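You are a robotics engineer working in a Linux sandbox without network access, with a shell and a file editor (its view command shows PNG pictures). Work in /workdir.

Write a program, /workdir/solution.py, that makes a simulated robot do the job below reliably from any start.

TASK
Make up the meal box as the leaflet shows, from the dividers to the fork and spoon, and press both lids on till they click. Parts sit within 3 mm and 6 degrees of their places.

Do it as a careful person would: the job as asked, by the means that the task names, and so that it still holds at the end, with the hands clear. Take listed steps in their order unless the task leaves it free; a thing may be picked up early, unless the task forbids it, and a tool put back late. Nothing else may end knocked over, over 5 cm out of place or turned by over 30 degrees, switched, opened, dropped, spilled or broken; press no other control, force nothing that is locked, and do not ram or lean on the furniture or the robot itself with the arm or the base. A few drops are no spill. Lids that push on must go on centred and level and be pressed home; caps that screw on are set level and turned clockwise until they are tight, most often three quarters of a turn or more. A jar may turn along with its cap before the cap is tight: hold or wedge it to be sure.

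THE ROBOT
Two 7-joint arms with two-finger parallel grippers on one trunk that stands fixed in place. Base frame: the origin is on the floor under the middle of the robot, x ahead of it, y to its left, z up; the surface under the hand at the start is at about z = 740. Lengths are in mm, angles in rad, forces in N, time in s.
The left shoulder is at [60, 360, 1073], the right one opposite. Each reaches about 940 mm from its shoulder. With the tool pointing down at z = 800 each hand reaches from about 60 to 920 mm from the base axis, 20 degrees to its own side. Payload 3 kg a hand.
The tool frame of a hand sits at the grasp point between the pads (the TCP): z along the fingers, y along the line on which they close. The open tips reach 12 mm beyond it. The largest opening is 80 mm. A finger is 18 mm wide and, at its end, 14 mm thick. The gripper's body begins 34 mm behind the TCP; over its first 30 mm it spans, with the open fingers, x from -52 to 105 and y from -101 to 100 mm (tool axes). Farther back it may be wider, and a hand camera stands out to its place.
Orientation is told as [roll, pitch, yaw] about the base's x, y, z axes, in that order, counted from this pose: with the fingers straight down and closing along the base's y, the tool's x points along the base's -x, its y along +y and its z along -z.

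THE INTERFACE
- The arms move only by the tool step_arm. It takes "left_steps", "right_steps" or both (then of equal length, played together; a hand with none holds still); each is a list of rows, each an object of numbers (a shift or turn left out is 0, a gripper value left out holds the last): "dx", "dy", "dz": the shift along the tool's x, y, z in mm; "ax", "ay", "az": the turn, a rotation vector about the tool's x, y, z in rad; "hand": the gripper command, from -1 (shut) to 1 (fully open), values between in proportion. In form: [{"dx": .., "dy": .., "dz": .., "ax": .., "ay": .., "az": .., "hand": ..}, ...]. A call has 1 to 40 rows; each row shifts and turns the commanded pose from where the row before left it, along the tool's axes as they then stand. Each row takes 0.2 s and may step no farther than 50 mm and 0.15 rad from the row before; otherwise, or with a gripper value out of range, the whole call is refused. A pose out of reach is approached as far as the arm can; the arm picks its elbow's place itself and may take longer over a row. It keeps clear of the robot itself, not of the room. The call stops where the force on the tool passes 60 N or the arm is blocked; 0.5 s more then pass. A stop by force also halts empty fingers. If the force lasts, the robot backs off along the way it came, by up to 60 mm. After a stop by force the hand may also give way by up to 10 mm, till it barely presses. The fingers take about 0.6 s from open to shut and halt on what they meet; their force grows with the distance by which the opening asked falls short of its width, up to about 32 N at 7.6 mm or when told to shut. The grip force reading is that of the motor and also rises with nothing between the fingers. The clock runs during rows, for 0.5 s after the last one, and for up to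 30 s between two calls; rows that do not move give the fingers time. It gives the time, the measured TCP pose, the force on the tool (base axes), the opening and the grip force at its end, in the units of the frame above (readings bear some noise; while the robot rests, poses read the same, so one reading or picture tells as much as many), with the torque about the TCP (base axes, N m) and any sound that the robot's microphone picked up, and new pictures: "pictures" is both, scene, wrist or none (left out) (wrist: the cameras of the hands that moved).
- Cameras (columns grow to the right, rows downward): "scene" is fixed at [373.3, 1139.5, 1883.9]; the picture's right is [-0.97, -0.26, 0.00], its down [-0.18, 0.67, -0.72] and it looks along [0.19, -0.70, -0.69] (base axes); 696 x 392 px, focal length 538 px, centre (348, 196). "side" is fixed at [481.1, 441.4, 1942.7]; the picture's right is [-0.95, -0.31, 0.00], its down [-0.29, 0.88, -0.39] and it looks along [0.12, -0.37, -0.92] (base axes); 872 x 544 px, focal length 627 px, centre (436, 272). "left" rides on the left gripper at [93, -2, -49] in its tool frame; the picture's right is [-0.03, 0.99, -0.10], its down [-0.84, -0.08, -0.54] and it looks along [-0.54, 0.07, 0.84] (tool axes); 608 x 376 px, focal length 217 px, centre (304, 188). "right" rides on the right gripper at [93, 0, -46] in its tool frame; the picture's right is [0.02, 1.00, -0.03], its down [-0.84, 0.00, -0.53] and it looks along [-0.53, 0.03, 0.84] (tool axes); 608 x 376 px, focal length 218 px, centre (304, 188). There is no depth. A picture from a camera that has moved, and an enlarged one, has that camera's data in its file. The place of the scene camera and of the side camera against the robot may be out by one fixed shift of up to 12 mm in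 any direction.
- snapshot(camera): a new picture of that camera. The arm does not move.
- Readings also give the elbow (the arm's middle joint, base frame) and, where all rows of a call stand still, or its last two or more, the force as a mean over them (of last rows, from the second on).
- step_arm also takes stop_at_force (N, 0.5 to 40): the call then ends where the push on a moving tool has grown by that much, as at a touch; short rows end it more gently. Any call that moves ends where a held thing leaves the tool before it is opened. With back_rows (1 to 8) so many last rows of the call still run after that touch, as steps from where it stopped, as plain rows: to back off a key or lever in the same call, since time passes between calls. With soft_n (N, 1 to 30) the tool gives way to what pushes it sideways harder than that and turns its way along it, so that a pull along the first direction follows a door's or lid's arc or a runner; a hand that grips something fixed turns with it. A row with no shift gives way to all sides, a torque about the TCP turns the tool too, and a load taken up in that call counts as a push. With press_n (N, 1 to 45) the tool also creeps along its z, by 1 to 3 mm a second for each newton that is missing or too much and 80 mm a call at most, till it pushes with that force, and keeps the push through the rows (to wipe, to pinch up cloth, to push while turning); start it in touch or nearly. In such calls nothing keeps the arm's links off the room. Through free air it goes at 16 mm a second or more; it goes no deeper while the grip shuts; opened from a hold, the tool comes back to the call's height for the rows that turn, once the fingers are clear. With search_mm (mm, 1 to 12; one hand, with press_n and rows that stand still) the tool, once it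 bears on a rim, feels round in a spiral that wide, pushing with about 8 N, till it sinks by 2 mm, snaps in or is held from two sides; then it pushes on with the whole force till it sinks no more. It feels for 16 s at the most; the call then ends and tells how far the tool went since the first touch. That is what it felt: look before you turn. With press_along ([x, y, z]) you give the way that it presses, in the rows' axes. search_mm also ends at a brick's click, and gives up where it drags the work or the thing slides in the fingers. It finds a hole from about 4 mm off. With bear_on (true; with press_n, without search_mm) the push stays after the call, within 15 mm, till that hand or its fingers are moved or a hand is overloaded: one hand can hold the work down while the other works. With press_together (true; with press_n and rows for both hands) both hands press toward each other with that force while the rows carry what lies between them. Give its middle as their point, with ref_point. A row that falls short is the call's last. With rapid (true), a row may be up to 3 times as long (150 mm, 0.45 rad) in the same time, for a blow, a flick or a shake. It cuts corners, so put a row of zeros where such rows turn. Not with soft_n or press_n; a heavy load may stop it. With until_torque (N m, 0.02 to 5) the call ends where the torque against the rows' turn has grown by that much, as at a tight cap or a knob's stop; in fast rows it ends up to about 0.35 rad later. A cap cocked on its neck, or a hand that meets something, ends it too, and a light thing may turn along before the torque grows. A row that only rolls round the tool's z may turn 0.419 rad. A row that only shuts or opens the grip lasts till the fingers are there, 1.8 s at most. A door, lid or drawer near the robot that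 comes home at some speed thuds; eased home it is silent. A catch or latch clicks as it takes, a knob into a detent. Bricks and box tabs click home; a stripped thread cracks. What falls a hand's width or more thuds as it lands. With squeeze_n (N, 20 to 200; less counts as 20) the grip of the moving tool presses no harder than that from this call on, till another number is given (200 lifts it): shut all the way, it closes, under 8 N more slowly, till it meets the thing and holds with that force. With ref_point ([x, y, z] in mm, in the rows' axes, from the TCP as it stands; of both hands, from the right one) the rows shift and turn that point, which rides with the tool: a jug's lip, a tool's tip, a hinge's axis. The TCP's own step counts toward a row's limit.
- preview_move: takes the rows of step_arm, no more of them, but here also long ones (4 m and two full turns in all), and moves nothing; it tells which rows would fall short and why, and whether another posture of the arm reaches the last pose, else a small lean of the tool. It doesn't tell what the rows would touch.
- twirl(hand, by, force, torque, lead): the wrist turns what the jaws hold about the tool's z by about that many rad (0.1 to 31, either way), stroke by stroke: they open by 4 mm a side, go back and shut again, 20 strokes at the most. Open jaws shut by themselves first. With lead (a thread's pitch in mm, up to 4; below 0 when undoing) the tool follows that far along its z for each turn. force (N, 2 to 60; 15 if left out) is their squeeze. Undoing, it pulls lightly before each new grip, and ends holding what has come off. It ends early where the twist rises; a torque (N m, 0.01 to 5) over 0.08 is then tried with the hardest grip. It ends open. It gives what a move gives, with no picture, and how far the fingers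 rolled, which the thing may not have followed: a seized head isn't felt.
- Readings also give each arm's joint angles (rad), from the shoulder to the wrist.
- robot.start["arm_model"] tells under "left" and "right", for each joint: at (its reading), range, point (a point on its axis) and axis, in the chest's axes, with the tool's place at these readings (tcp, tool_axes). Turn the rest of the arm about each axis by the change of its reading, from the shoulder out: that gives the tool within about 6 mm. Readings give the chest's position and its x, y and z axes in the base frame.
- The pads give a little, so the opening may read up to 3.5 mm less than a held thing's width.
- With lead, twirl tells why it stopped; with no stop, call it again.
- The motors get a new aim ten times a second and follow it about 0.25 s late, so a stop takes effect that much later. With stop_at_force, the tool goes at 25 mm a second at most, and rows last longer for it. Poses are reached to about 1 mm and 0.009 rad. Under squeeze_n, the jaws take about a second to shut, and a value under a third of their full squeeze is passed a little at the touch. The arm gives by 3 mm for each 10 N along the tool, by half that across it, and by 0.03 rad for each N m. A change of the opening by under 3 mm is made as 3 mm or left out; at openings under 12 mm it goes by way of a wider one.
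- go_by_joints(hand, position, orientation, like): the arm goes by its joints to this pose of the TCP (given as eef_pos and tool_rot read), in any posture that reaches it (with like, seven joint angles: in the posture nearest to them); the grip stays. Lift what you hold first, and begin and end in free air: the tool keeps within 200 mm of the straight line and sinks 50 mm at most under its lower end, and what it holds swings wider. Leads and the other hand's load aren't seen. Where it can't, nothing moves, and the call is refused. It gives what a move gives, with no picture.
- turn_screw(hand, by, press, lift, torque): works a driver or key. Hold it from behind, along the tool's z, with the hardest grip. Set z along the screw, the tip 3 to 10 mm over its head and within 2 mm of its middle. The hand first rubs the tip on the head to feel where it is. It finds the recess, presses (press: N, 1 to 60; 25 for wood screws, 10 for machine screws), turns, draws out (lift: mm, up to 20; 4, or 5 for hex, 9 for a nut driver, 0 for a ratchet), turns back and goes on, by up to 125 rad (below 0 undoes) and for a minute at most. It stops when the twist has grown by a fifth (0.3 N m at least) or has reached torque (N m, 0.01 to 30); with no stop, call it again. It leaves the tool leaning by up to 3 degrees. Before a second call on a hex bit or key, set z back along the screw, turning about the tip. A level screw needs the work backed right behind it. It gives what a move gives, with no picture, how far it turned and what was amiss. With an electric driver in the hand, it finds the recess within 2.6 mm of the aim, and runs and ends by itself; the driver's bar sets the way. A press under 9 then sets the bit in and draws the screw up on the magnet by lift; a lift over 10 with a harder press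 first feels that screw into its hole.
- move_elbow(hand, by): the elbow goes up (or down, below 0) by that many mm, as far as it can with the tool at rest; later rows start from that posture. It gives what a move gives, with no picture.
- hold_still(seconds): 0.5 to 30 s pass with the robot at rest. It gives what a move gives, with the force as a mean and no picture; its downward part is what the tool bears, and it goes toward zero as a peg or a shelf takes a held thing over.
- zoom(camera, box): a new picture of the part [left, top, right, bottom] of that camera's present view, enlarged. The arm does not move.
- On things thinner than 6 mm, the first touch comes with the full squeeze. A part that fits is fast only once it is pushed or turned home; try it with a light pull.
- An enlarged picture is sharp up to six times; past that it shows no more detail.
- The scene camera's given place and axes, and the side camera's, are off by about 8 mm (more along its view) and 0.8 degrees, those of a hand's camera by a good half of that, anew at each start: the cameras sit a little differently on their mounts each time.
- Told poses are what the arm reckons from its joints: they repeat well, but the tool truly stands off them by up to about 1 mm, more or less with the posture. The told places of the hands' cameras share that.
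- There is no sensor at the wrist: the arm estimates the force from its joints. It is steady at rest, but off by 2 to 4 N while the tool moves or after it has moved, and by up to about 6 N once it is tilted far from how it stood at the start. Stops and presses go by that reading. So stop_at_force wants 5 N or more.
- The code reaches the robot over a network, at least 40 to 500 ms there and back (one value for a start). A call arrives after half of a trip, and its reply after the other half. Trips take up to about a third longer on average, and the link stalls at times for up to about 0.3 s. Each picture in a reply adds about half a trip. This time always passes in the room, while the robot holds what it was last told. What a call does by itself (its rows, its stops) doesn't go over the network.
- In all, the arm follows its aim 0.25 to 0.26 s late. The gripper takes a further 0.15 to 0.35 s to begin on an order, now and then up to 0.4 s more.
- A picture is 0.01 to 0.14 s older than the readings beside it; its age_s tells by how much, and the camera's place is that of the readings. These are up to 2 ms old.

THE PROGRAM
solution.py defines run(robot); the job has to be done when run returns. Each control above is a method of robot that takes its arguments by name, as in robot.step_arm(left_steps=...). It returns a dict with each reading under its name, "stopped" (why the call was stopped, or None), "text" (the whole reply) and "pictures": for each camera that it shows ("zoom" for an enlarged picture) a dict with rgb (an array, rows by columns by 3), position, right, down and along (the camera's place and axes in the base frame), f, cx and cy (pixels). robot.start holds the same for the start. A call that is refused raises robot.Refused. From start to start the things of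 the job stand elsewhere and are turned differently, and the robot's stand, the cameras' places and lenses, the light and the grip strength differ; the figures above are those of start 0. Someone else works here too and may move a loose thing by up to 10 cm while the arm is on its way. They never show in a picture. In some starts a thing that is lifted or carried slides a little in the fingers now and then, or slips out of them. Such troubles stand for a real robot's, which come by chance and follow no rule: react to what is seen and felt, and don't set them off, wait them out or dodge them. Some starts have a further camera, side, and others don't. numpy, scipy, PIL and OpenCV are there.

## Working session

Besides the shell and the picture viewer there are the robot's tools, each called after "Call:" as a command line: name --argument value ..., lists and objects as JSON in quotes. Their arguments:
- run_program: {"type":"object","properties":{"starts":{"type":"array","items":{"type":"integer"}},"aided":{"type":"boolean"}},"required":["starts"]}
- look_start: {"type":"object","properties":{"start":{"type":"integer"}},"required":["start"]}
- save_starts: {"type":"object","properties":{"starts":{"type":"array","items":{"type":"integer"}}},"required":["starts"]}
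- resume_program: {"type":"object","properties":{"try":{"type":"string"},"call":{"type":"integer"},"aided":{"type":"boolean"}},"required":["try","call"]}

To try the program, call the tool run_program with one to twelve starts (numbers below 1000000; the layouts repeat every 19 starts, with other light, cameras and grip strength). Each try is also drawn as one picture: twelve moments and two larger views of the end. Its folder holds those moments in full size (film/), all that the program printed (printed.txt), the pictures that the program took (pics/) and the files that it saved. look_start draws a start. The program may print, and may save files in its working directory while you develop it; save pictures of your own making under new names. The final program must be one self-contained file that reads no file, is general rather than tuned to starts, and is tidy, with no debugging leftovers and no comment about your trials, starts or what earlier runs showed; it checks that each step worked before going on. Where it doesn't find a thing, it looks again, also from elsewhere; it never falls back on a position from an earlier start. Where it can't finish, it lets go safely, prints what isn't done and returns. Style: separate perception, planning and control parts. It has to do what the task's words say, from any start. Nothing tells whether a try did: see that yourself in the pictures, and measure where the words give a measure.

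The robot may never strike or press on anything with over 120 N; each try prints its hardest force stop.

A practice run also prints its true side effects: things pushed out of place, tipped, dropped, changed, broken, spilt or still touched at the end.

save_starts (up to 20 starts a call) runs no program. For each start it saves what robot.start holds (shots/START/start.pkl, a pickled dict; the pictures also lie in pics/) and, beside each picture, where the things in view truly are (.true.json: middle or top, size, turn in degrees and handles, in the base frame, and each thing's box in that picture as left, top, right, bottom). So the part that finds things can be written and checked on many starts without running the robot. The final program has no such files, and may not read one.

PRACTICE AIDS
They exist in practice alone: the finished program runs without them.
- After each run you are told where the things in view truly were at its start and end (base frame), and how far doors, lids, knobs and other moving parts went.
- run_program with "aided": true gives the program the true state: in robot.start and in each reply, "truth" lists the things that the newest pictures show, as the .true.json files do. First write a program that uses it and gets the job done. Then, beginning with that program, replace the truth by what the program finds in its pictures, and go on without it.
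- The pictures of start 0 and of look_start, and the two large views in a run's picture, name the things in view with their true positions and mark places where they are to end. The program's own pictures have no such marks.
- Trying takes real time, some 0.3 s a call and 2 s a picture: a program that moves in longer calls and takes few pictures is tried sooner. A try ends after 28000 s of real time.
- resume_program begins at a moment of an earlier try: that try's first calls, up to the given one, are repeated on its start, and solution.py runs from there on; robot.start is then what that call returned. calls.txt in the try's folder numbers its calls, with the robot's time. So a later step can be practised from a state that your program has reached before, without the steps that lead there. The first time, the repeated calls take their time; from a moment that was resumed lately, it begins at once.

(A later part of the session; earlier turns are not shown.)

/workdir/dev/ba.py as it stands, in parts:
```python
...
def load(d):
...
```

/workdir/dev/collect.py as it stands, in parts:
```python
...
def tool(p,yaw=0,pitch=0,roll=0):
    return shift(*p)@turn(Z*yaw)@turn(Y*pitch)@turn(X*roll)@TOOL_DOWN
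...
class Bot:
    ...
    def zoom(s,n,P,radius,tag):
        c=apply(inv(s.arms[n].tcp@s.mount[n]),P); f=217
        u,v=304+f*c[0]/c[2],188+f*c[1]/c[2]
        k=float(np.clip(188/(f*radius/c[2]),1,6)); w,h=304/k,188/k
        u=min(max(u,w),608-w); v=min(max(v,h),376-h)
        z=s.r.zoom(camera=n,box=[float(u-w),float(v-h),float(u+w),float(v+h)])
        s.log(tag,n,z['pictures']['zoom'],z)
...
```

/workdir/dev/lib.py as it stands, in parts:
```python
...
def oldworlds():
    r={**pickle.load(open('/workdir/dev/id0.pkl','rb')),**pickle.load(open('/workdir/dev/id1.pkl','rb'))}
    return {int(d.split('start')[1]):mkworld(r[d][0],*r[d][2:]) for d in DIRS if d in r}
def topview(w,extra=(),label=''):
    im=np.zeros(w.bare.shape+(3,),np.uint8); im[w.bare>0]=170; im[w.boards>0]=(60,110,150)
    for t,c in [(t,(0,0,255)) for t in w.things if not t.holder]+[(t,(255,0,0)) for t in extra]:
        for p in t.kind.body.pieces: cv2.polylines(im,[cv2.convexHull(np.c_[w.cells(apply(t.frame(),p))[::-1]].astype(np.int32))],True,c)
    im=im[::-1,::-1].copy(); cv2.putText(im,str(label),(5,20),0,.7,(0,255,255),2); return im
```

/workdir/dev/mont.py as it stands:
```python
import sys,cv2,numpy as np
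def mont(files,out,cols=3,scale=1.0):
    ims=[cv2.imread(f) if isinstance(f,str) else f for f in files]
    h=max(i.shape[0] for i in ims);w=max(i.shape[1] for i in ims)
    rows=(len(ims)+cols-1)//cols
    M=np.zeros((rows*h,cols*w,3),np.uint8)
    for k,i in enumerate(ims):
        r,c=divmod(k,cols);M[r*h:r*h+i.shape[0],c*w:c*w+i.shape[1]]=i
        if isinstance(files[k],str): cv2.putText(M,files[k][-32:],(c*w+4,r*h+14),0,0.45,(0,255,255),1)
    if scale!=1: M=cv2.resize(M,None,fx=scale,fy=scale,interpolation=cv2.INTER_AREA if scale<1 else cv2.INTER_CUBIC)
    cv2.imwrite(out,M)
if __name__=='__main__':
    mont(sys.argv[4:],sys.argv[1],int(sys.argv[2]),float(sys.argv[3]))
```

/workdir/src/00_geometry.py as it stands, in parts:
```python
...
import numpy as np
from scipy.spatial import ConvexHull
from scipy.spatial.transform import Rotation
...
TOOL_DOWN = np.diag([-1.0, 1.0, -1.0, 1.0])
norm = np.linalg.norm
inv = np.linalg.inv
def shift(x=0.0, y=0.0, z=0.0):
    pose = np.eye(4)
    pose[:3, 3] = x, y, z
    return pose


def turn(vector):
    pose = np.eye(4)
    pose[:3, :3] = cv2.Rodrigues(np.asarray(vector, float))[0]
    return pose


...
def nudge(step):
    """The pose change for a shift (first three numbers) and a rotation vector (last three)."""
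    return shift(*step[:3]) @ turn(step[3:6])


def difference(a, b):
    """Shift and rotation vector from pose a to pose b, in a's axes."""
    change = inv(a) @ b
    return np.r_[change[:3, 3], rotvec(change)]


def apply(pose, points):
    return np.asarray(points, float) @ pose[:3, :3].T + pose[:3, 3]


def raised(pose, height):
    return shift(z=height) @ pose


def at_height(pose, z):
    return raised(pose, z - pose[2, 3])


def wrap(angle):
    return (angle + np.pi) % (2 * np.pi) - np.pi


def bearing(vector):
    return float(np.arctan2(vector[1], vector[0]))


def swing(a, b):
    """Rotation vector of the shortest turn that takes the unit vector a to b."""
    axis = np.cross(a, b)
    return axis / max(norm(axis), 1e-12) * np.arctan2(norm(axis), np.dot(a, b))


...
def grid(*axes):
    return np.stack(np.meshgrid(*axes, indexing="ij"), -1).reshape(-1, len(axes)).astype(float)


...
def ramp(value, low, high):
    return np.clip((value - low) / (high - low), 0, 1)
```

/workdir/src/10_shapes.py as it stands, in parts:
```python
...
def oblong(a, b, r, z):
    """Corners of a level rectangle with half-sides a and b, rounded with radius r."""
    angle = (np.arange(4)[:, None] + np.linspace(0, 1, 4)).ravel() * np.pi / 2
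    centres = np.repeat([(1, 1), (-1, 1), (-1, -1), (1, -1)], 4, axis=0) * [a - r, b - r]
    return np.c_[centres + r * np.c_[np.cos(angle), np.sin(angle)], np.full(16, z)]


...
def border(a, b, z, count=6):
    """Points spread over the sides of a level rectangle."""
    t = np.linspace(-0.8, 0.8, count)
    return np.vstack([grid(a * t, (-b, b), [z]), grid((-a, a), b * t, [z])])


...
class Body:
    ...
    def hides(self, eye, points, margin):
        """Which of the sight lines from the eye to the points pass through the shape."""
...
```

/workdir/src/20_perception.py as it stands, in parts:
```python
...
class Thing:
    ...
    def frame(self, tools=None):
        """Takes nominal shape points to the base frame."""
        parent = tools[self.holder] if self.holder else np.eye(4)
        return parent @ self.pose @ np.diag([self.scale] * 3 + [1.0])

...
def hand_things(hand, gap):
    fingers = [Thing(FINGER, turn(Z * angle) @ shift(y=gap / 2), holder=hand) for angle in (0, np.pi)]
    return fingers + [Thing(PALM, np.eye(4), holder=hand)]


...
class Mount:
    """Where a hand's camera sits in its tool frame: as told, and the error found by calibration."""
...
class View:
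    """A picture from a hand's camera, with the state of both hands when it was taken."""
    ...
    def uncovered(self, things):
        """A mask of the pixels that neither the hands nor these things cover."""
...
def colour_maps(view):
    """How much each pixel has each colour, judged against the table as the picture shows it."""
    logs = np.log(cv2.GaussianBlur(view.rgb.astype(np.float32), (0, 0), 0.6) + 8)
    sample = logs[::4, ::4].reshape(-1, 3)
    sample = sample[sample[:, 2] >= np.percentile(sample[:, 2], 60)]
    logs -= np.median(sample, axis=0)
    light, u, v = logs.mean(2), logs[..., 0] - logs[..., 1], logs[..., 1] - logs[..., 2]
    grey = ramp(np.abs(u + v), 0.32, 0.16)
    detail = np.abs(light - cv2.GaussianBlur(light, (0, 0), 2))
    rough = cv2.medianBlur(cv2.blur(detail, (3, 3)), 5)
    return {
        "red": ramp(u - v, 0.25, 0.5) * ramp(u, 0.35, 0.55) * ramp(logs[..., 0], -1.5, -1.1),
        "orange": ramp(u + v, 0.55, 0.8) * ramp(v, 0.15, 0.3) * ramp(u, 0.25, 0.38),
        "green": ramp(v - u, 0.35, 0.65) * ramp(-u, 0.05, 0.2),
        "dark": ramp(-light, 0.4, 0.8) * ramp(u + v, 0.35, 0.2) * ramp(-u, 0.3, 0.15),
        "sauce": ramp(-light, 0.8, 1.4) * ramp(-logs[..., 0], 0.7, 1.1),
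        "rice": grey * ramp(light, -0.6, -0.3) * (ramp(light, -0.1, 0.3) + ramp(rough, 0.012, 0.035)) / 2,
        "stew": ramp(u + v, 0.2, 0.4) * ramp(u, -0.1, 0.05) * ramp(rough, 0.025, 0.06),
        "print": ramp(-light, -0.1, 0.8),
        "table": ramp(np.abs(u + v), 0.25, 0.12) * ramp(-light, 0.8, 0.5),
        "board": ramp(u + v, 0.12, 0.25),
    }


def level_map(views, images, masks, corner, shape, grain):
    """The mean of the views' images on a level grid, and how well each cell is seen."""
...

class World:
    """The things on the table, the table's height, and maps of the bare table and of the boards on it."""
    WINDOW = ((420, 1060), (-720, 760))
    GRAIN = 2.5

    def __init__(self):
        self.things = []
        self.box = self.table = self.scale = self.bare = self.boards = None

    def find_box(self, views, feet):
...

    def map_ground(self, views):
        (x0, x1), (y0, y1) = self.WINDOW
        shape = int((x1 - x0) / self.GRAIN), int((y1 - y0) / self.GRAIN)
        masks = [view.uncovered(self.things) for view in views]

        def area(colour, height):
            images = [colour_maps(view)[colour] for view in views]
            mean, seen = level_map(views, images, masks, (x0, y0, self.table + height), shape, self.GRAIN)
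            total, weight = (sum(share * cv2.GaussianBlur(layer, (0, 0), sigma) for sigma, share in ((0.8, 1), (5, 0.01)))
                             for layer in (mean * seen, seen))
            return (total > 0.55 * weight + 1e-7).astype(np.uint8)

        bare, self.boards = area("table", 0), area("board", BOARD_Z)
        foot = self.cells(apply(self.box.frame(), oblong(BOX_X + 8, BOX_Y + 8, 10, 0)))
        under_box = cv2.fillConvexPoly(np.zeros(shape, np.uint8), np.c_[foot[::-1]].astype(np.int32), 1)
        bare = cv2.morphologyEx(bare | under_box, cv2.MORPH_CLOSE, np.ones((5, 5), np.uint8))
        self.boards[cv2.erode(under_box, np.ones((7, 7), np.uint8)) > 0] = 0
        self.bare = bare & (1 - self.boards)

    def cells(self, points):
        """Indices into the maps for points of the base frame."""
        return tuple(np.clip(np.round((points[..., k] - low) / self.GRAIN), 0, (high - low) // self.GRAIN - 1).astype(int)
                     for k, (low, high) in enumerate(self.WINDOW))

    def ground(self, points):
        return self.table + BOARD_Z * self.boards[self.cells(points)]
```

View /workdir/view/a.png

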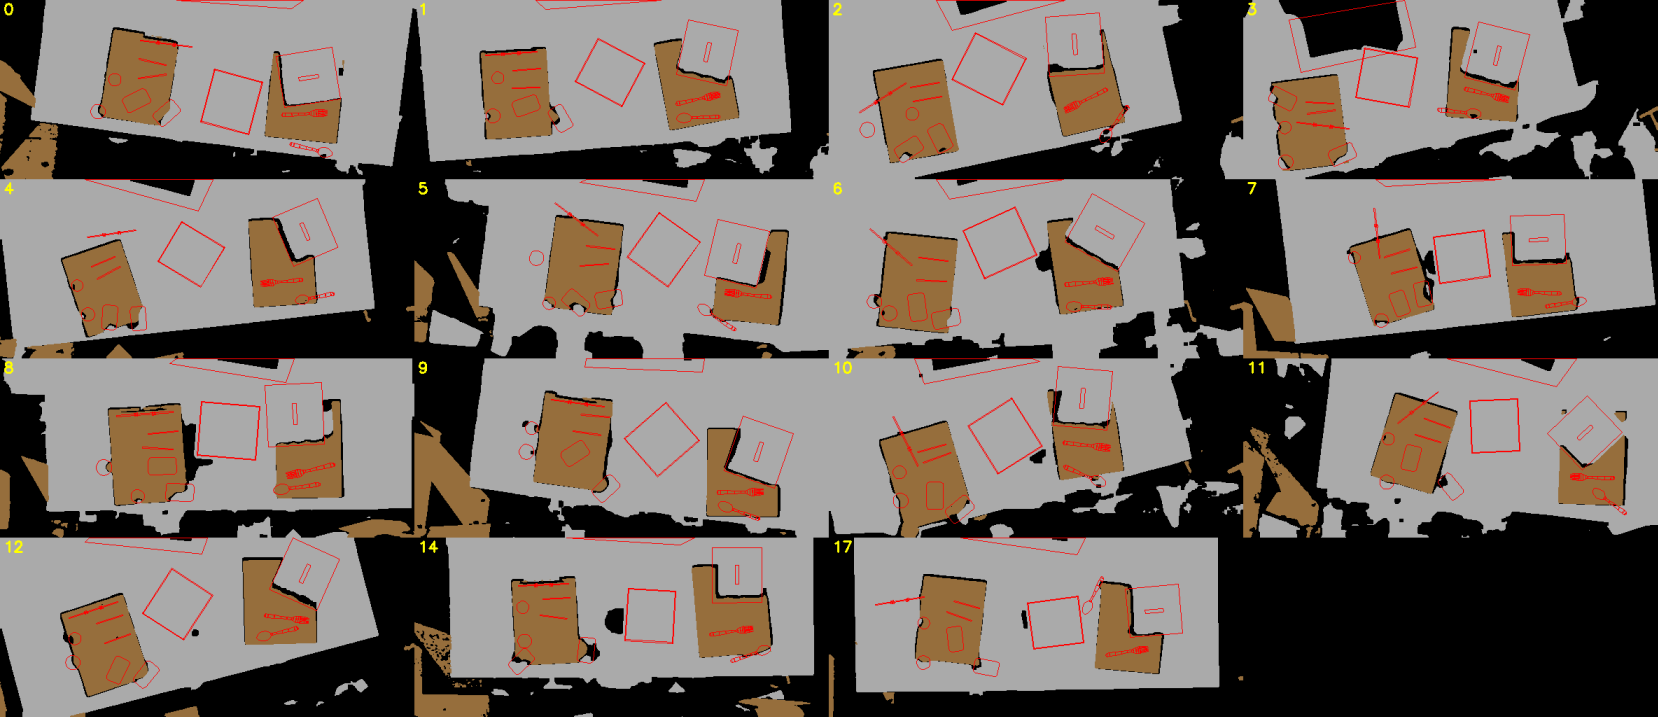

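```bash
cd /workdir; python3 - <<'E'
p='/workdir/src/20_perception.py'; s=open(p).read()
s=s.replace("""        "table": ramp(np.abs(u + v), 0.25, 0.12) * ramp(-light, 0.8, 0.5),
""","""        "light": np.clip(light, -1.5, 0.3),
""")
s=s.replace("""the table's height, and maps of the bare table and of the boards on it""","""the table's height, and maps of the table top and of the boards on it""")
s=s.replace("self.bare = self.boards = None","self.top = self.boards = None")
a=s.index("    def map_ground"); b=s.index("    def cells")
s=s[:a]+'''    def map_ground(self, views):
        (x0, x1), (y0, y1) = self.WINDOW
        shape = int((x1 - x0) / self.GRAIN), int((y1 - y0) / self.GRAIN)
        masks = [view.uncovered(self.things) for view in views]

        def from_above(colour, height):
            images = [colour_maps(view)[colour] for view in views]
            mean, seen = level_map(views, images, masks, (x0, y0, self.table + height), shape, self.GRAIN)
            total, weight = (cv2.GaussianBlur(layer, (0, 0), 0.8) + 0.01 * cv2.GaussianBlur(layer, (0, 0), 5)
                             for layer in (mean * seen, seen))
            return total / (weight + 1e-7)

        self.top = beyond_edge(from_above("light", 0))
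        self.boards = np.zeros(shape, np.uint8)
        wood = cv2.morphologyEx(np.uint8(from_above("board", BOARD_Z) > 0.5) & self.top, cv2.MORPH_OPEN, np.ones((3, 3)))
        for patch in cv2.findContours(wood, cv2.RETR_EXTERNAL, cv2.CHAIN_APPROX_SIMPLE)[0]:
            if cv2.contourArea(patch) * self.GRAIN ** 2 > 10000:
                cv2.fillConvexPoly(self.boards, cv2.convexHull(patch), 1)

'''+s[b:]
s=s.replace('''class World:
''','''def beyond_edge(brightness):
    """The cells of a map that lie beyond the table's near edge: the straight line where it gets bright."""
    rows, columns = np.indices(brightness.shape)
    rise = np.clip(np.roll(brightness, -2, axis=0) - np.roll(brightness, 2, axis=0), -0.15, 0.15)
    rise[:2] = rise[-2:] = 0
    best, top = -np.inf, None
    for slope in np.arange(-0.6, 0.6, 0.005):
        line = np.round(rows + slope * columns).astype(int) + columns.max()
        votes = np.bincount(line.ravel(), rise.ravel())
        if votes.max() > best:
            best, top = votes.max(), np.uint8(line > votes.argmax())
    return top


class World:
''')
open(p,'w').write(s)
E
sed -i 's/w\.bare/w.top/g' dev/lib.py dev/t_id.py
cat > src/30_planning.py <<'E'


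# ======================================================================================
# Planning: reach, clearance, grips, routes and viewpoints
# ======================================================================================

@dataclass(eq=False)
class Reach:
    """What an arm can reach, from where its shoulder is; side is 1 for the left arm and -1 for the right."""
    shoulder: np.ndarray
    side: int

    def slack(self, poses):
        """The reserve of stretch (mm) or of wrist roll (a like measure) at these tool poses; below 0: none."""
        local = np.einsum("...ji,...j->...i", poses[..., :3, :3], self.shoulder - poses[..., :3, 3]) + (0, 0, 207)
        x, y, z = np.moveaxis(local, -1, 0)
        stretch = 714 - np.hypot(np.hypot(x, y) - 88, z)
        return np.minimum(stretch, 100 * (2.7 - np.abs(wrap(np.arctan2(y, x) + self.side * np.pi / 4))))

    def split(self, pose):
        """A tool pose as place, yaw (unwrapped within the wrist's range) and lean in the yawed frame."""
        lean = swing(-Z, pose[:3, 2])
        middle = bearing(pose[:3, 3] - self.shoulder) - self.side * np.pi / 4
        yaw = middle + wrap(bearing((turn(-lean) @ pose @ TOOL_DOWN)[:3, 0]) - middle)
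        return np.r_[pose[:3, 3], yaw, apply(turn(-Z * yaw), lean)]

    def line(self, start, goal, stride=45.0):
        """Tool poses in even steps from start (left out) to goal."""
        a, b = self.split(start), self.split(goal)
        count = int(np.ceil(max(norm((b - a)[:3]) / stride, norm((b - a)[3:]) / 0.13, 1)))
        return [tool_pose(*(a + (b - a) * t)[:6]) for t in np.arange(1, count + 1) / count]


def tool_pose(x, y, z, yaw=0.0, roll=0.0, pitch=0.0):
    return shift(x, y, z) @ turn(Z * yaw) @ turn((roll, pitch, 0)) @ TOOL_DOWN


@functools.lru_cache(maxsize=64)
def hand_skin(gap):
    return np.vstack([thing.skin for thing in hand_things(None, gap)])


def clearance(world, points, apart_from=(), limit=10.0):
    """How near the points (base frame) come to the table and to the things on it, up to a limit."""
    least = min(limit, (points[:, 2] - world.ground(points)).min())
    low = points[points[:, 2] < world.table + 100]
    for thing in world.things:
        if not thing.holder and thing not in apart_from:
            local = apply(inv(thing.frame()), points if thing.kind is LEAFLET else low)
            least = min(least, thing.scale * thing.kind.body.distance(local, limit))
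    return least


# ---- Grips ---------------------------------------------------------------------------

@dataclass(eq=False)
class Grip:
    tool: np.ndarray            # the tool's pose in the thing's frame as the fingers close
    settled: np.ndarray         # the same once the thing has come to lie flat against the pads
    width: float
    cost: float


def pinches(scale, spots, yaws, pitches, rolls=(0.0,)):
    """Grips from above at spots (x, y, height of the fingertips, width, cost), for all these turns of the tool."""
    found = []
    for (x, y, tips, width, cost), yaw, pitch, roll in itertools.product(spots, yaws, pitches, rolls):
        height = scale * tips + TIP * np.cos(pitch) + 7 * abs(np.sin(pitch)) + 9 * abs(np.sin(roll))
        base = shift(scale * x, scale * y, height) @ turn(Z * yaw)
        found.append(Grip(base @ turn(X * roll) @ turn(Y * pitch) @ TOOL_DOWN, base @ turn(Y * pitch) @ TOOL_DOWN,
                          scale * width, cost + 8 * abs(pitch) + 20 * abs(roll)))
    return found


def both_ways(*values):
    return [0.0] + [sign * value for value in values for sign in (1, -1)]


@functools.lru_cache(maxsize=None)
def grips(kind, scale):
    """All the ways to hold a kind, cheapest first."""
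    along, across, round_about = (0, np.pi), (np.pi / 2, -np.pi / 2), np.arange(24) * np.pi / 12
    if kind in (LONG, SHORT):
        spots = [(x, 0, tips, 2.8, abs(x) / 20 + extra) for tips, extra in ((12, 0), (15.5, 3))
                 for x in (both_ways(10, 50, 68) if kind is LONG else both_ways(14, 28))]
        found = pinches(scale, spots, along, both_ways(0.15, 0.3, 0.45, 0.6), both_ways(0.1, 0.2, 0.3, 0.4, 0.5))
    elif kind in (RICE, STEW):
        spots = [(0, y, 30.5, 2 * TUB_X, abs(y) / 3) for y in both_ways(10, 20)]
        found = pinches(scale, spots, across, both_ways(0.12, 0.25))
    elif kind is POT:
        found = pinches(scale, [(0, 0, 16, 2 * POT_R, 0), (0, 0, 22, 2 * POT_R, 2)], round_about, both_ways(0.12, 0.25))
    elif kind is CAP:
        found = pinches(scale, [(0, 0, 3, 2 * CAP_R, 0), (0, 0, 5.5, 2 * CAP_R, 3)], round_about, both_ways(0.12, 0.25))
    elif kind in (FORK, SPOON):
        spots = [(x, 0, middle - 5.5 + less, width, cost + 1.5 * less) for less in (0, 2)
                 for x, middle, width, cost in ((6, 9.8, 7.5, 0), (-4, 9.7, 8.4, 1), (-16, 8.5, 9.6, 3), (-32, 6.4, 11.5, 7))]
        found = pinches(scale, spots, along, both_ways(0.15, 0.3, 0.45), both_ways(0.15))
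    elif kind is LID:
        spots = [(x, 0, 39, 2 * HANDLE_Y, abs(x) / 2.5) for x in both_ways(8, 16)]
        found = pinches(scale, spots, along, both_ways(*np.arange(1, 9) / 10), both_ways(0.08, 0.16))
    else:
        sides = [(x, side * (BOX_Y - WALL / 2), 8, WALL, abs(x) / 20) for side in (1, -1) for x in both_ways(55)]
        ends = [(side * (BOX_X - WALL / 2), y, 8, WALL, abs(y) / 20) for side in (1, -1) for y in (8, 45, -45)]
        found = pinches(scale, sides, along, both_ways(0.2, 0.4)) + pinches(scale, ends, across, both_ways(0.2, 0.4))
    return sorted(found, key=lambda grip: grip.cost)


def release_gap(width):
    return max(12.0, width + 4.5)


def backed_off(pose, distance):
    return pose @ shift(z=-distance)


def likenesses(kind):
    """The turns after which a kind looks the same."""
    count = kind.folds or 24
    return [turn(Z * 2 * np.pi * k / count) for k in range(count)]


def strain(slack):
    """A cost that grows as an arm's reserve runs out."""
    return np.where(slack < 0, np.inf, 0.15 * np.maximum(20 - slack, 0))


def crowding(room):
    return 0.7 * max(6 - room, 0) + 3 * max(1.5 - room, 0)


def work_slack(reach, poses):
    """The arm's least reserve at work poses and on the way up from them."""
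    return np.minimum.reduce([reach.slack(p) for p in (poses, raised(poses, 50), backed_off(poses, 35))])


@dataclass(eq=False)
class Pick:
    hand: str
    grip: Grip
    pose: np.ndarray
    opening: float
    cost: float


def picks(world, reaches, thing, spread=8.0):
    """The best ways to take hold of a thing where it lies, for each hand."""
    found = []
    choice = grips(thing.kind, thing.scale)
    poses = thing.pose @ np.array([grip.tool for grip in choice])
    for hand, reach in reaches.items():
        costs = np.array([grip.cost for grip in choice]) + strain(work_slack(reach, poses))
        best = 60.0
        for index in np.argsort(costs, kind="stable")[:600]:
            if costs[index] > best + spread:
                break
            grip, pose = choice[index], poses[index]
            options = []
            for play, extra in ((12, 0), (6, 2)):
                opening = round(min(80, grip.width + play))
                room = min(clearance(world, apply(backed_off(pose, back), hand_skin(opening)), [thing]) for back in (0, 15))
                options.append((costs[index] + extra + crowding(room), room, opening))
                if room > 2:
                    break
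            cost, room, opening = min(options)
            if room > -1.5:
                found.append(Pick(hand, grip, pose, opening, cost))
                best = min(best, cost)
    return found


def placing(world, reach, thing, hold, width, goal, likes=None):
    """The cheapest way to set a thing, with the tool at hold in its frame, down at goal: cost and the thing's pose."""
    options = [(np.inf, goal)]
    for like in likes or likenesses(thing.kind):
        pose = goal @ like @ hold
        cost = float(strain(work_slack(reach, pose)))
        if cost < min(cost for cost, _ in options) + 1:
            cost += crowding(clearance(world, apply(pose, hand_skin(round(release_gap(width)))), [thing]))
            options.append((cost + 0.2 * abs(reach.split(pose)[3]), goal @ like))
    return min(options, key=lambda option: option[0])


def plan_transfer(world, reaches, thing, goal):
    """The best pick from which the same hand can set the thing down at goal, or None."""
    best, best_cost, known = None, 80.0, {}
    for pick in sorted(picks(world, reaches, thing), key=lambda pick: pick.cost):
        if pick.cost > best_cost:
            break
        hold = pick.grip.settled
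        key = pick.hand, tuple(hold[2].round(2) if not thing.kind.folds else hold.round(2).ravel())
        if key not in known:
            known[key] = placing(world, reaches[pick.hand], thing, hold, pick.grip.width, goal)[0]
        cost = pick.cost + known[key] + 0.2 * abs(reaches[pick.hand].split(pick.pose)[3])
        if cost < best_cost:
            best, best_cost = pick, cost
    return best


def plan_station(world, reaches, seats, turning=True):
    """Where the box should stand so that each part (a key of seats) can be brought to its seat in it."""
    box = world.box
    free = world.top & (1 - world.boards)
    for thing in world.things:
        if thing is not box and not world.in_box(thing):
            corners = np.c_[world.cells(apply(thing.frame(), thing.kind.body.corners))[::-1]]
            cv2.fillConvexPoly(free, cv2.convexHull(corners.astype(np.int32)), 0)
    space = world.GRAIN * cv2.distanceTransform(free, cv2.DIST_L2, 5)
    rim = world.scale * np.vstack([border(BOX_X, BOX_Y, 0, 9), oblong(BOX_X, BOX_Y, 6, 0)])
    moves = grid(np.arange(-260, 61, 10), np.arange(-160, 161, 10), [0])
    stations, costs = [box.pose[None]], [[0.0]]
    for angle in np.arange(-18, 18) * np.pi / 18 if turning else [0.0]:
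        pose = box.pose @ turn(Z * angle)
        room = space[world.cells(apply(pose, rim) + moves[:, None])].min(1)
        fits = room > 8
        stations.append(np.array([shift(*move) @ pose for move in moves[fits]]).reshape(-1, 4, 4))
        costs.append(2 + 0.3 * abs(angle) + 0.004 * norm(moves[fits], axis=1) + 0.25 * np.maximum(30 - room[fits], 0))
    stations, costs = np.concatenate(stations), np.concatenate(costs)

    def effort(thing, seat):
        least = np.full(len(stations), 100.0)
        options = sorted(picks(world, reaches, thing), key=lambda pick: pick.cost)
        likes = likenesses(thing.kind)
        if not thing.kind.folds:
            upright = [grip for grip in grips(thing.kind, thing.scale)[:24] if abs(grip.tool[0, 0]) > 0.99]
            firsts = {pick.hand: pick for pick in reversed(options)}
            options, likes = [replace(pick, grip=grip) for pick in firsts.values() for grip in upright], [np.eye(4)]
        for pick, like in itertools.product(options[:40], likes):
            slack = work_slack(reaches[pick.hand], stations @ (seat @ like @ pick.grip.settled))
            least = np.minimum(least, pick.cost + strain(slack - 4))
        return least

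    costs[1:] += effort(box, np.eye(4))[1:]
    for thing, seat in seats.items():
        costs += effort(thing, seat)
    return stations[costs.argmin()]


# ---- Routes and viewpoints -----------------------------------------------------------

def plan_route(world, reach, start, goal, gap, load=None):
    """Tool poses from start to goal that keep hand and load clear of the things, as low and direct as may be."""
    skin = hand_skin(round(gap))[::3]
    if load:
        skin = np.vstack([skin, load.skin])
    wanted = min([10.0] + [clearance(world, apply(pose, skin)) - 0.5 for pose in (start, goal)])
    reserve = min(0.0, reach.slack(start), reach.slack(goal)) - 1
    a, b = reach.split(start), reach.split(goal)
    inward = (a + b) / 2
    inward[:2] += 0.2 * (reach.shoulder - inward[:3])[:2]
    best, best_room = None, -np.inf
    for rise in (0, 20, 50, 100):
        for vias in ([], [np.r_[a[:3], b[3:]]], [np.r_[b[:3], a[3:]]], [np.r_[inward[:3], a[3:]], np.r_[inward[:3], b[3:]]]):
            stops = [start] + [at_height(tool_pose(*v[:6]), max(a[2], b[2]) + rise) for v in [a] + vias + [b]] + [goal]
            for legs in ([start, goal], stops) if not rise and not vias else [stops]:
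                poses = [p for here, there in zip(legs, legs[1:]) for p in reach.line(here, there, 15)]
                room = min(0.0, reach.slack(np.array(poses)).min() - reserve) * 10
                room += min(clearance(world, apply(pose, skin)) for pose in poses)
                if room >= wanted:
                    return legs[1:]
                if room > best_room:
                    best, best_room = legs[1:], room
    return best


def sight_share(world, eye, thing):
    """The share of a lying thing's upper half that nothing hides from the eye."""
    points = thing.skin[thing.skin[:, 2] >= thing.middle[2]][::7]
    hidden = np.zeros(len(points), bool)
    for other in world.things:
        if other is not thing and not other.holder:
            to_other = inv(other.frame())
            hidden |= (other.kind.opaque or other.kind.body).hides(apply(to_other, eye), apply(to_other, points), -1.0)
    return 1 - hidden.mean()


def plan_viewpoints(world, reach, mount, thing, yaw):
    """Two tool poses, near this yaw, from which the hand's camera sees a thing from two sides."""
    height = max(165.0, 1.8 * thing.radius)
    options = []
    for change, ahead, aside, lean in itertools.product(both_ways(0.7, 1.4), (0.3, 0.7), both_ways(0.3, 0.6, 0.9), (0, 0.3)):
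        heading = turn(Z * (yaw + change))
        eye = thing.middle + height * apply(heading, (-ahead, aside, 1))
        outward = (eye - reach.shoulder) * (1, 1, 0)
        pose = turn(lean * np.cross(outward, Z) / norm(outward)) @ heading @ TOOL_DOWN
        pose = shift(*(eye - (pose @ mount.pose)[:3, 3])) @ pose
        x, y, z = apply(inv(pose @ mount.pose), thing.middle)
        if reach.slack(pose) > 0 and abs(x) < z and -0.6 * z < y < 0.15 * z:
            if clearance(world, apply(pose, hand_skin(80)[::3]), limit=25) > 20:
                cost = abs(change) + ahead + 0.3 * abs(aside) + 2 * lean + 5 * (1 - sight_share(world, eye, thing))
                sight = apply(inv(thing.pose), eye)
                options.append((cost, pose, np.arctan2(sight[1], sight[2]), eye))

    def merit(pair):
        (cost_a, _, side_a, eye_a), (cost_b, _, side_b, eye_b) = pair
        spread = norm(eye_a - eye_b) / height
        if thing.kind in (LONG, SHORT, FORK, SPOON, LID):
            spread = abs(wrap(side_a - side_b))
        return 6 * min(spread, 1.0) - cost_a - cost_b

    return [option[1] for option in max(itertools.combinations(options, 2), key=merit, default=())]


def plan_watch(world, reach, mount, worker, tool, target):
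    """A pose from which the idle hand's camera sees, from the side, what the working hand holds; or None."""
    arm_line = np.linspace(tool[:3, 3] - 207 * tool[:3, 2], worker.shoulder, 12)[:, :2]
    busy = apply(tool, hand_skin(80)[::25])
    best, best_cost = None, np.inf
    for heading, distance in itertools.product(np.arange(24) * np.pi / 12, (380, 440)):
        sight = apply(turn(Z * heading) @ turn(Y * 0.7), X)
        pose = tool_pose(0, 0, 0, heading, pitch=-0.4)
        pose = shift(*(target - distance * sight - (pose @ mount.pose)[:3, 3])) @ pose
        own = apply(pose, hand_skin(80)[::25])
        own_line = np.linspace(pose[:3, 3] - 207 * pose[:3, 2], reach.shoulder, 12)[:, :2]
        apart = min(cdist(own[:, :2], busy[:, :2]).min() - 60, cdist(np.vstack([own[:, :2], own_line]), arm_line).min() - 190)
        cost = distance / 300 - 2 * abs(sight @ tool[:3, 1])
        if cost < best_cost and apart > 0 and reach.slack(pose) > 5 and norm(own_line[0] - own_line[-1]) > 280:
            if clearance(world, own, limit=30) > 25:
                best, best_cost = pose, cost
    return best
E
cat > src/40_control.py <<'E'


# ======================================================================================
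# Control: moving the arms, gripping, feeling and taking pictures
# ======================================================================================

class Mishap(Exception):
    """A step went wrong in a way that another attempt may mend."""


class Arm:
    def __init__(self, name, start):
        self.name = name
        chest = np.array(start["chest position"]) + start["arm_model"][name]["point"][0] @ np.array(start["chest axes"])
        self.reach = Reach(chest, 1 if name == "left" else -1)
        self.read(start)
        self.aim = self.tool
        self.mount = Mount(inv(self.tool) @ camera_pose(start["pictures"][name]))
        self.load = self.held_gap = None

    def read(self, reply):
        turned = turn(Rotation.from_euler("xyz", reply[f"{self.name}_tool_rot"]).as_rotvec())
        self.tool = shift(*reply[f"{self.name}_eef_pos"]) @ turned @ TOOL_DOWN
        self.gap = reply[f"{self.name}_finger_gap"]
        self.force = np.array(reply[f"{self.name}_wrist_force"])

    @property
    def rest(self):
        return tool_pose(*(self.reach.shoulder + (400, 90 * self.reach.side, -90)))


def camera_pose(picture):
    axes = np.stack([picture["right"], picture["down"], picture["along"]], axis=1)
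    return shift(*picture["position"]) @ turn(Rotation.from_matrix(axes).as_rotvec())


class Driver:
    """Turns tool poses into calls of the robot and keeps track of both arms."""
    ROWS = 40

    def __init__(self, robot):
        self.robot = robot
        self.arms = {name: Arm(name, robot.start) for name in ("left", "right")}
        self.clicks = 0

    def other(self, arm):
        return next(other for other in self.arms.values() if other is not arm)

    def play(self, paths, gap=None, still=0, **options):
        """Moves each arm through its poses, together. Returns why the robot stopped early, or None."""
        count = max(map(len, paths.values())) + still
        grip = {} if gap is None else {"hand": float(np.clip(gap / 40 - 1, -1, 1))}
        rows = {}
        for arm, path in paths.items():
            poses = [arm.aim] + list(path)
            poses += poses[-1:] * (count - len(path))
            rows[f"{arm.name}_steps"] = [dict(zip(("dx", "dy", "dz", "ax", "ay", "az"), difference(a, b).tolist()), **grip)
                                         for a, b in zip(poses, poses[1:])]
            arm.aim = poses[-1]
        for first in range(0, count, self.ROWS):
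            reply = self.robot.step_arm(**{key: value[first:first + self.ROWS] for key, value in rows.items()}, **options)
            self.clicks += "click" in reply["text"].lower()
            if reply["stopped"]:
                break
        for arm in self.arms.values():
            arm.read(reply)
            error = difference(arm.aim, arm.tool)
            if arm in paths and (reply["stopped"] or "press_n" in options or norm(error[:3]) > 4 or norm(error[3:]) > 0.04):
                arm.aim = arm.tool
        return reply["stopped"]

    def move(self, routes, stride=45.0, gap=None, still=0):
        """Moves arms through free air along their routes."""
        paths = {}
        for arm, route in routes.items():
            stops = [arm.aim] + list(route)
            paths[arm] = [pose for a, b in zip(stops, stops[1:]) if not np.allclose(a, b)
                          for pose in arm.reach.line(a, b, stride)] or route
        stopped = self.play(paths, gap, still)
        for arm, route in routes.items():
            self.check_load(arm)
            if stopped or norm(difference(route[-1], arm.tool)[:3]) > 4:
                raise Mishap(f"the {arm.name} arm did not get through: {stopped or 'out of reach'}")

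    def settle(self, arm, pose, stride=20.0):
        """Goes straight to a pose and takes out what the arm lags behind its aim."""
        self.move({arm: [pose]}, stride, still=1)
        error = difference(arm.tool, pose)
        if norm(error[:3]) > 0.4 or norm(error[3:]) > 0.005:
            self.play({arm: [arm.aim @ nudge(error)]}, still=1)

    def feel(self, arm, way, force=8.0, stride=2.5):
        """Shifts the tool by way (base axes) unless it meets something first; returns how much of the way is left."""
        start, count = arm.tool[:3, 3], max(1, int(np.ceil(norm(way) / stride)))
        self.play({arm: [shift(*(way * (k + 1) / count)) @ arm.aim for k in range(count)]}, stop_at_force=force)
        self.check_load(arm)
        return norm(way) - (arm.tool[:3, 3] - start) @ way / norm(way)

    def press(self, arm, force, seconds=2.0):
        """Bears straight down with this force; returns whether something clicked."""
        clicks = self.clicks
        self.play({arm: []}, still=int(seconds * 5), press_n=force, press_along=(-arm.aim[2, :3]).tolist())
        return self.clicks > clicks

    def set_gap(self, arm, gap, force=200):
        """Opens the fingers to a gap, or with gap 0 shuts them with at most this force."""
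        self.play({arm: []}, gap, still=3, squeeze_n=force)
        for _ in range(3):
            before = arm.gap
            if abs(before - gap) < 0.7:
                break
            self.play({arm: []}, still=1)
            if abs(arm.gap - before) < 0.3:
                break

    def check_load(self, arm):
        if arm.load and arm.gap < arm.held_gap - min(4.0, 0.6 * arm.held_gap):
            raise Mishap(f"the {arm.load.kind.name} slipped out of the fingers")

    def view(self, arm, picture):
        tools = {name: other.tool for name, other in self.arms.items()}
        return View(picture["rgb"], picture["f"], np.array([picture["cx"], picture["cy"]]) - 0.5, arm.name, arm.mount,
                    {**tools, arm.name: camera_pose(picture) @ inv(arm.mount.told)},
                    {name: other.gap for name, other in self.arms.items()})

    def look(self, arm, points=None, margin=15.0):
        """A picture from the arm's camera: all of it, or enlarged to these points and a margin round them."""
        whole = self.robot.start["pictures"][arm.name]
        size = np.array(whole["rgb"].shape[1::-1])
        local = np.zeros((0, 3)) if points is None else apply(inv(arm.tool @ arm.mount.pose), points)
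        local = local[local[:, 2] > 10]
        if len(local):
            pixels = (whole["cx"], whole["cy"]) + whole["f"] * local[:, :2] / local[:, 2:]
            spare = whole["f"] * margin / local[:, 2:]
            low, high = np.clip((pixels - spare).min(0), 0, size), np.clip((pixels + spare).max(0), 0, size)
            half = size / 2 * max(((high - low) / size).max(), 1 / 6)
            if half[0] < 0.45 * size[0]:
                middle = np.clip((low + high) / 2, half, size - half)
                box = np.clip(np.r_[middle - half, middle + half], 0, np.tile(size, 2)).tolist()
                return self.view(arm, self.robot.zoom(camera=arm.name, box=box)["pictures"]["zoom"])
        return self.view(arm, self.robot.snapshot(camera=arm.name)["pictures"][arm.name])
E
sed -i 's/^from scipy.spatial import ConvexHull/from scipy.spatial import ConvexHull\nfrom scipy.spatial.distance import cdist/' src/00_geometry.py
cat >> src/20_perception.py <<'E'

    def in_box(self, thing):
        x, y, _ = apply(inv(self.box.frame()), thing.middle)
        return thing is not self.box and not thing.holder and abs(x) < BOX_X and abs(y) < BOX_Y
E
cd dev; (python3 t_id.py 0 2 & python3 t_id.py 1 2; wait) | grep -i "no"; python3 -c "
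import pickle
s=pickle.load(open('../shots/0/start.pkl','rb'));print({k:v for k,v in s['arm_model']['left'].items() if k in('range','point')}); print(list(s))"; grep -i -m3 sound ../runs/00[234]*/printed.txt | cut -c1-300
```

```text
16: no box
{'range': [[-2.86234, 2.86234], [-1.72788, 1.72788], [-2.86234, 2.86234], [0.10472, 3.03687], [-2.86234, 2.86234], [-0.57596, 3.12414], [-3.64774, 2.07694]], 'point': [[60.0, 360.0, 0.0], [60.0, 360.0, 0.0], [82.2, 378.7, 314.7], [142.5, 434.5, 307.1], [393.3, 666.9, 113.8], [393.3, 666.9, 113.8], [457.8, 726.9, 6.9]]}
['stopped', 'text', 't', 'left_eef_pos', 'left_tool_rot', 'left_wrist_force', 'left_ft_torque', 'left_finger_gap', 'left_grip_force', 'left_joint angles', 'left_elbow', 'right_eef_pos', 'right_tool_rot', 'right_wrist_force', 'right_ft_torque', 'right_finger_gap', 'right_grip_force', 'right_joint angles', 'right_elbow', 'chest position', 'chest axes', 'pictures', 'arm_model']
```

```bash
cd /workdir; cat > src/50_job.py <<'E'


# ======================================================================================
# The job
# ======================================================================================

# The leaflet's steps: each part and its seat in the box (nominal size; the ring is on the side of +y).
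STEPS = ((LONG, (0, -17, FLOOR), 0), (SHORT, (-29.5, 35.75, FLOOR), np.pi / 2), (SHORT, (29.5, 35.75, FLOOR), np.pi / 2),
         (RICE, (-63, 36, FLOOR), 0), (STEW, (63, 36, FLOOR), 0), (POT, (0, RING_Y, FLOOR), 0),
         (CAP, (0, RING_Y, 27.0), 0), (FORK, (0, -35, FLOOR), 0), (SPOON, (0, -68, FLOOR), 0), (LID, (0, 0, 22.0), 0))
E
cat > dev/t_plan.py <<'E'
from lib import *
R={'left':Reach(np.array([60,360,1073.]),1),'right':Reach(np.array([60,-360,1073.]),-1)}
ims=[]
for i,w in list(oldworlds().items())[int(sys.argv[1])::int(sys.argv[2])]:
    t0=time.time(); seats={}
    for k,p,a in STEPS:
        t=next(t for t in sorted(w.things,key=lambda t:t.pose[0,3]) if t.kind is k and t not in seats); seats[t]=shift(*np.multiply(p,w.scale))@turn(Z*a)
    st=plan_station(w,R,seats); cv2.imwrite(f'../view/p{i:02d}.png',topview(w,[Thing(BOX,st,w.scale)],i))
    out=f'{i}: {st[:2,3].round()} {bearing(st[:3,0]):.1f} {time.time()-t0:.0f}s'
    for t,seat in [(w.box,np.eye(4))]+list(seats.items()):
        p=plan_transfer(w,R,t,st@seat)
        if p is None: out+=f' |{t.kind.name[:5]} NONE'
        else:
            c=placing(w,R[p.hand],t,p.grip.settled,p.grip.width,st@seat)[0]
            out+=f' |{t.kind.name[:2]} {p.hand[0]} {p.grip.cost:.0f}/{p.cost:.0f}+{c:.0f}'
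        t.pose=st@seat
    print(out,'%.0fs'%(time.time()-t0),flush=True)
E
cd dev; (python3 t_plan.py 0 2 & python3 t_plan.py 1 2; wait); python3 mont.py ../view/a.png 4 0.7 ../view/p??.png
```

```text
0: [685. -18.] -0.1 7s |bo r 0/0+0 |lo l 10/13+0 |sh l 0/0+0 |sh l 0/2+0 |ri l 0/0+2 |st l 0/0+2 |sa l 0/0+0 |po l 0/0+1 |fo r 0/2+14 |sp r 0/2+14 |bo r 0/0+0 13s
1: [720.  60.] -2.1 8s |bo l 0/0+0 |lo l 2/4+0 |sh l 1/2+0 |sh l 0/0+0 |ri l 0/0+2 |st l 0/0+2 |sa l 0/0+0 |po l 0/2+0 |fo r 0/0+14 |sp r 1/1+13 |bo r 2/2+0 15s
2: [682.  96.] 0.4 9s |bo l 0/0+0 |lo l 0/0+0 |sh l 0/0+0 |sh l 0/0+0 |ri l 0/0+2 |st l 0/0+2 |sa l 0/0+0 |po l 0/2+0 |fo r 0/0+13 |sp r 3/6+14 |bo r 5/7+0 16s
3: [641. 196.] -1.4 8s |bo l 0/0+0 |lo l 0/0+0 |sh l 0/0+0 |sh l 0/0+0 |ri l 0/0+2 |st l 0/0+2 |sa l 0/0+0 |po l 5/13+1 |fo r 0/0+14 |sp l 0/0+14 |bo r 3/3+0 15s
4: [720.  65.] -2.1 7s |bo l 0/0+0 |lo l 2/3+0 |sh l 0/0+0 |sh l 0/0+0 |ri l 0/0+2 |st l 0/0+2 |sa l 0/0+0 |po l 0/3+1 |fo r 0/0+13 |sp r 0/0+14 |bo r 2/2+0 13s
5: [ 677. -112.] 1.6 7s |bo r 0/0+0 |lo l 11/13+0 |sh l 0/0+0 |sh l 2/3+0 |ri r 0/0+2 |st l 0/0+2 |sa l 0/0+0 |po l 0/3+1 |fork NONE |sp r 7/10+13 |bo r 0/0+0 14s
6: [671.  88.] -2.9 7s |bo l 0/0+0 |lo l 0/0+0 |sh l 0/0+0 |sh l 0/0+0 |ri l 0/0+2 |st l 0/0+2 |sa l 0/0+0 |po l 0/3+0 |fo r 0/0+14 |sp l 0/0+14 |bo r 3/4+0 13s
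7: [722. -42.] 1.7 7s |bo r 0/0+0 |lo l 2/2+0 |sh l 0/0+0 |sh l 0/0+0 |ri r 0/0+2 |st l 0/0+2 |sa l 0/0+0 |po l 0/2+1 |fo r 0/0+14 |spoon NONE |bo r 0/1+0 13s
8: [690. -47.] 0.3 9s |bo l 2/2+0 |lo l 4/4+0 |sh l 5/5+0 |sh l 0/0+0 |ri l 0/0+2 |st l 0/0+2 |sa l 0/0+0 |po l 4/10+0 |fo r 0/0+14 |spoon NONE |bo r 2/2+0 17s
9: [ 659. -105.] 1.6 8s |bo r 0/0+0 |lo l 10/12+0 |sh l 1/1+0 |sh l 7/8+0 |ri l 0/0+2 |st l 0/0+2 |sa l 0/0+0 |po l 1/4+1 |fo r 0/0+14 |sp r 0/0+15 |bo r 0/0+0 16s
10: [702.  79.] 0.2 7s |bo l 0/0+0 |lo l 0/0+0 |sh l 0/0+0 |sh l 0/0+0 |ri l 0/0+2 |st l 0/0+2 |sa l 0/0+0 |po l 0/3+0 |fo r 0/0+14 |spoon NONE |bo r 5/7+0 12s
11: [ 688. -120.] 0.4 9s |bo r 0/0+0 |lo l 5/5+0 |sh l 0/0+0 |sh l 5/6+0 |ri l 0/0+2 |st r 0/0+2 |sa l 0/0+0 |po l 0/3+0 |fo r 0/0+13 |sp r 0/1+13 |bo r 0/0+0 17s
12: [710.  95.] -0.6 7s |bo l 0/0+0 |lo l 0/0+0 |sh l 0/0+0 |sh l 0/0+0 |ri l 0/0+2 |st l 0/0+2 |sa l 0/0+0 |po l 1/4+0 |fo r 0/0+14 |sp r 0/0+14 |bo r 6/7+1 13s
14: [700. -14.] 0.1 8s |bo r 0/0+0 |lo l 4/7+0 |sh l 0/0+0 |sh l 2/2+0 |ri l 0/0+2 |st l 0/0+2 |sa l 0/1+0 |po l 0/3+1 |fo r 0/0+13 |sp r 1/4+13 |bo r 5/6+0 16s
17: [684. -12.] -1.4 8s |bo l 0/0+0 |lo l 0/2+0 |sh l 1/1+0 |sh l 0/0+0 |ri l 0/0+2 |st r 0/0+2 |sa l 0/0+0 |po l 2/2+1 |fo r 0/0+13 |spoon NONE |bo r 0/0+0 14s
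```

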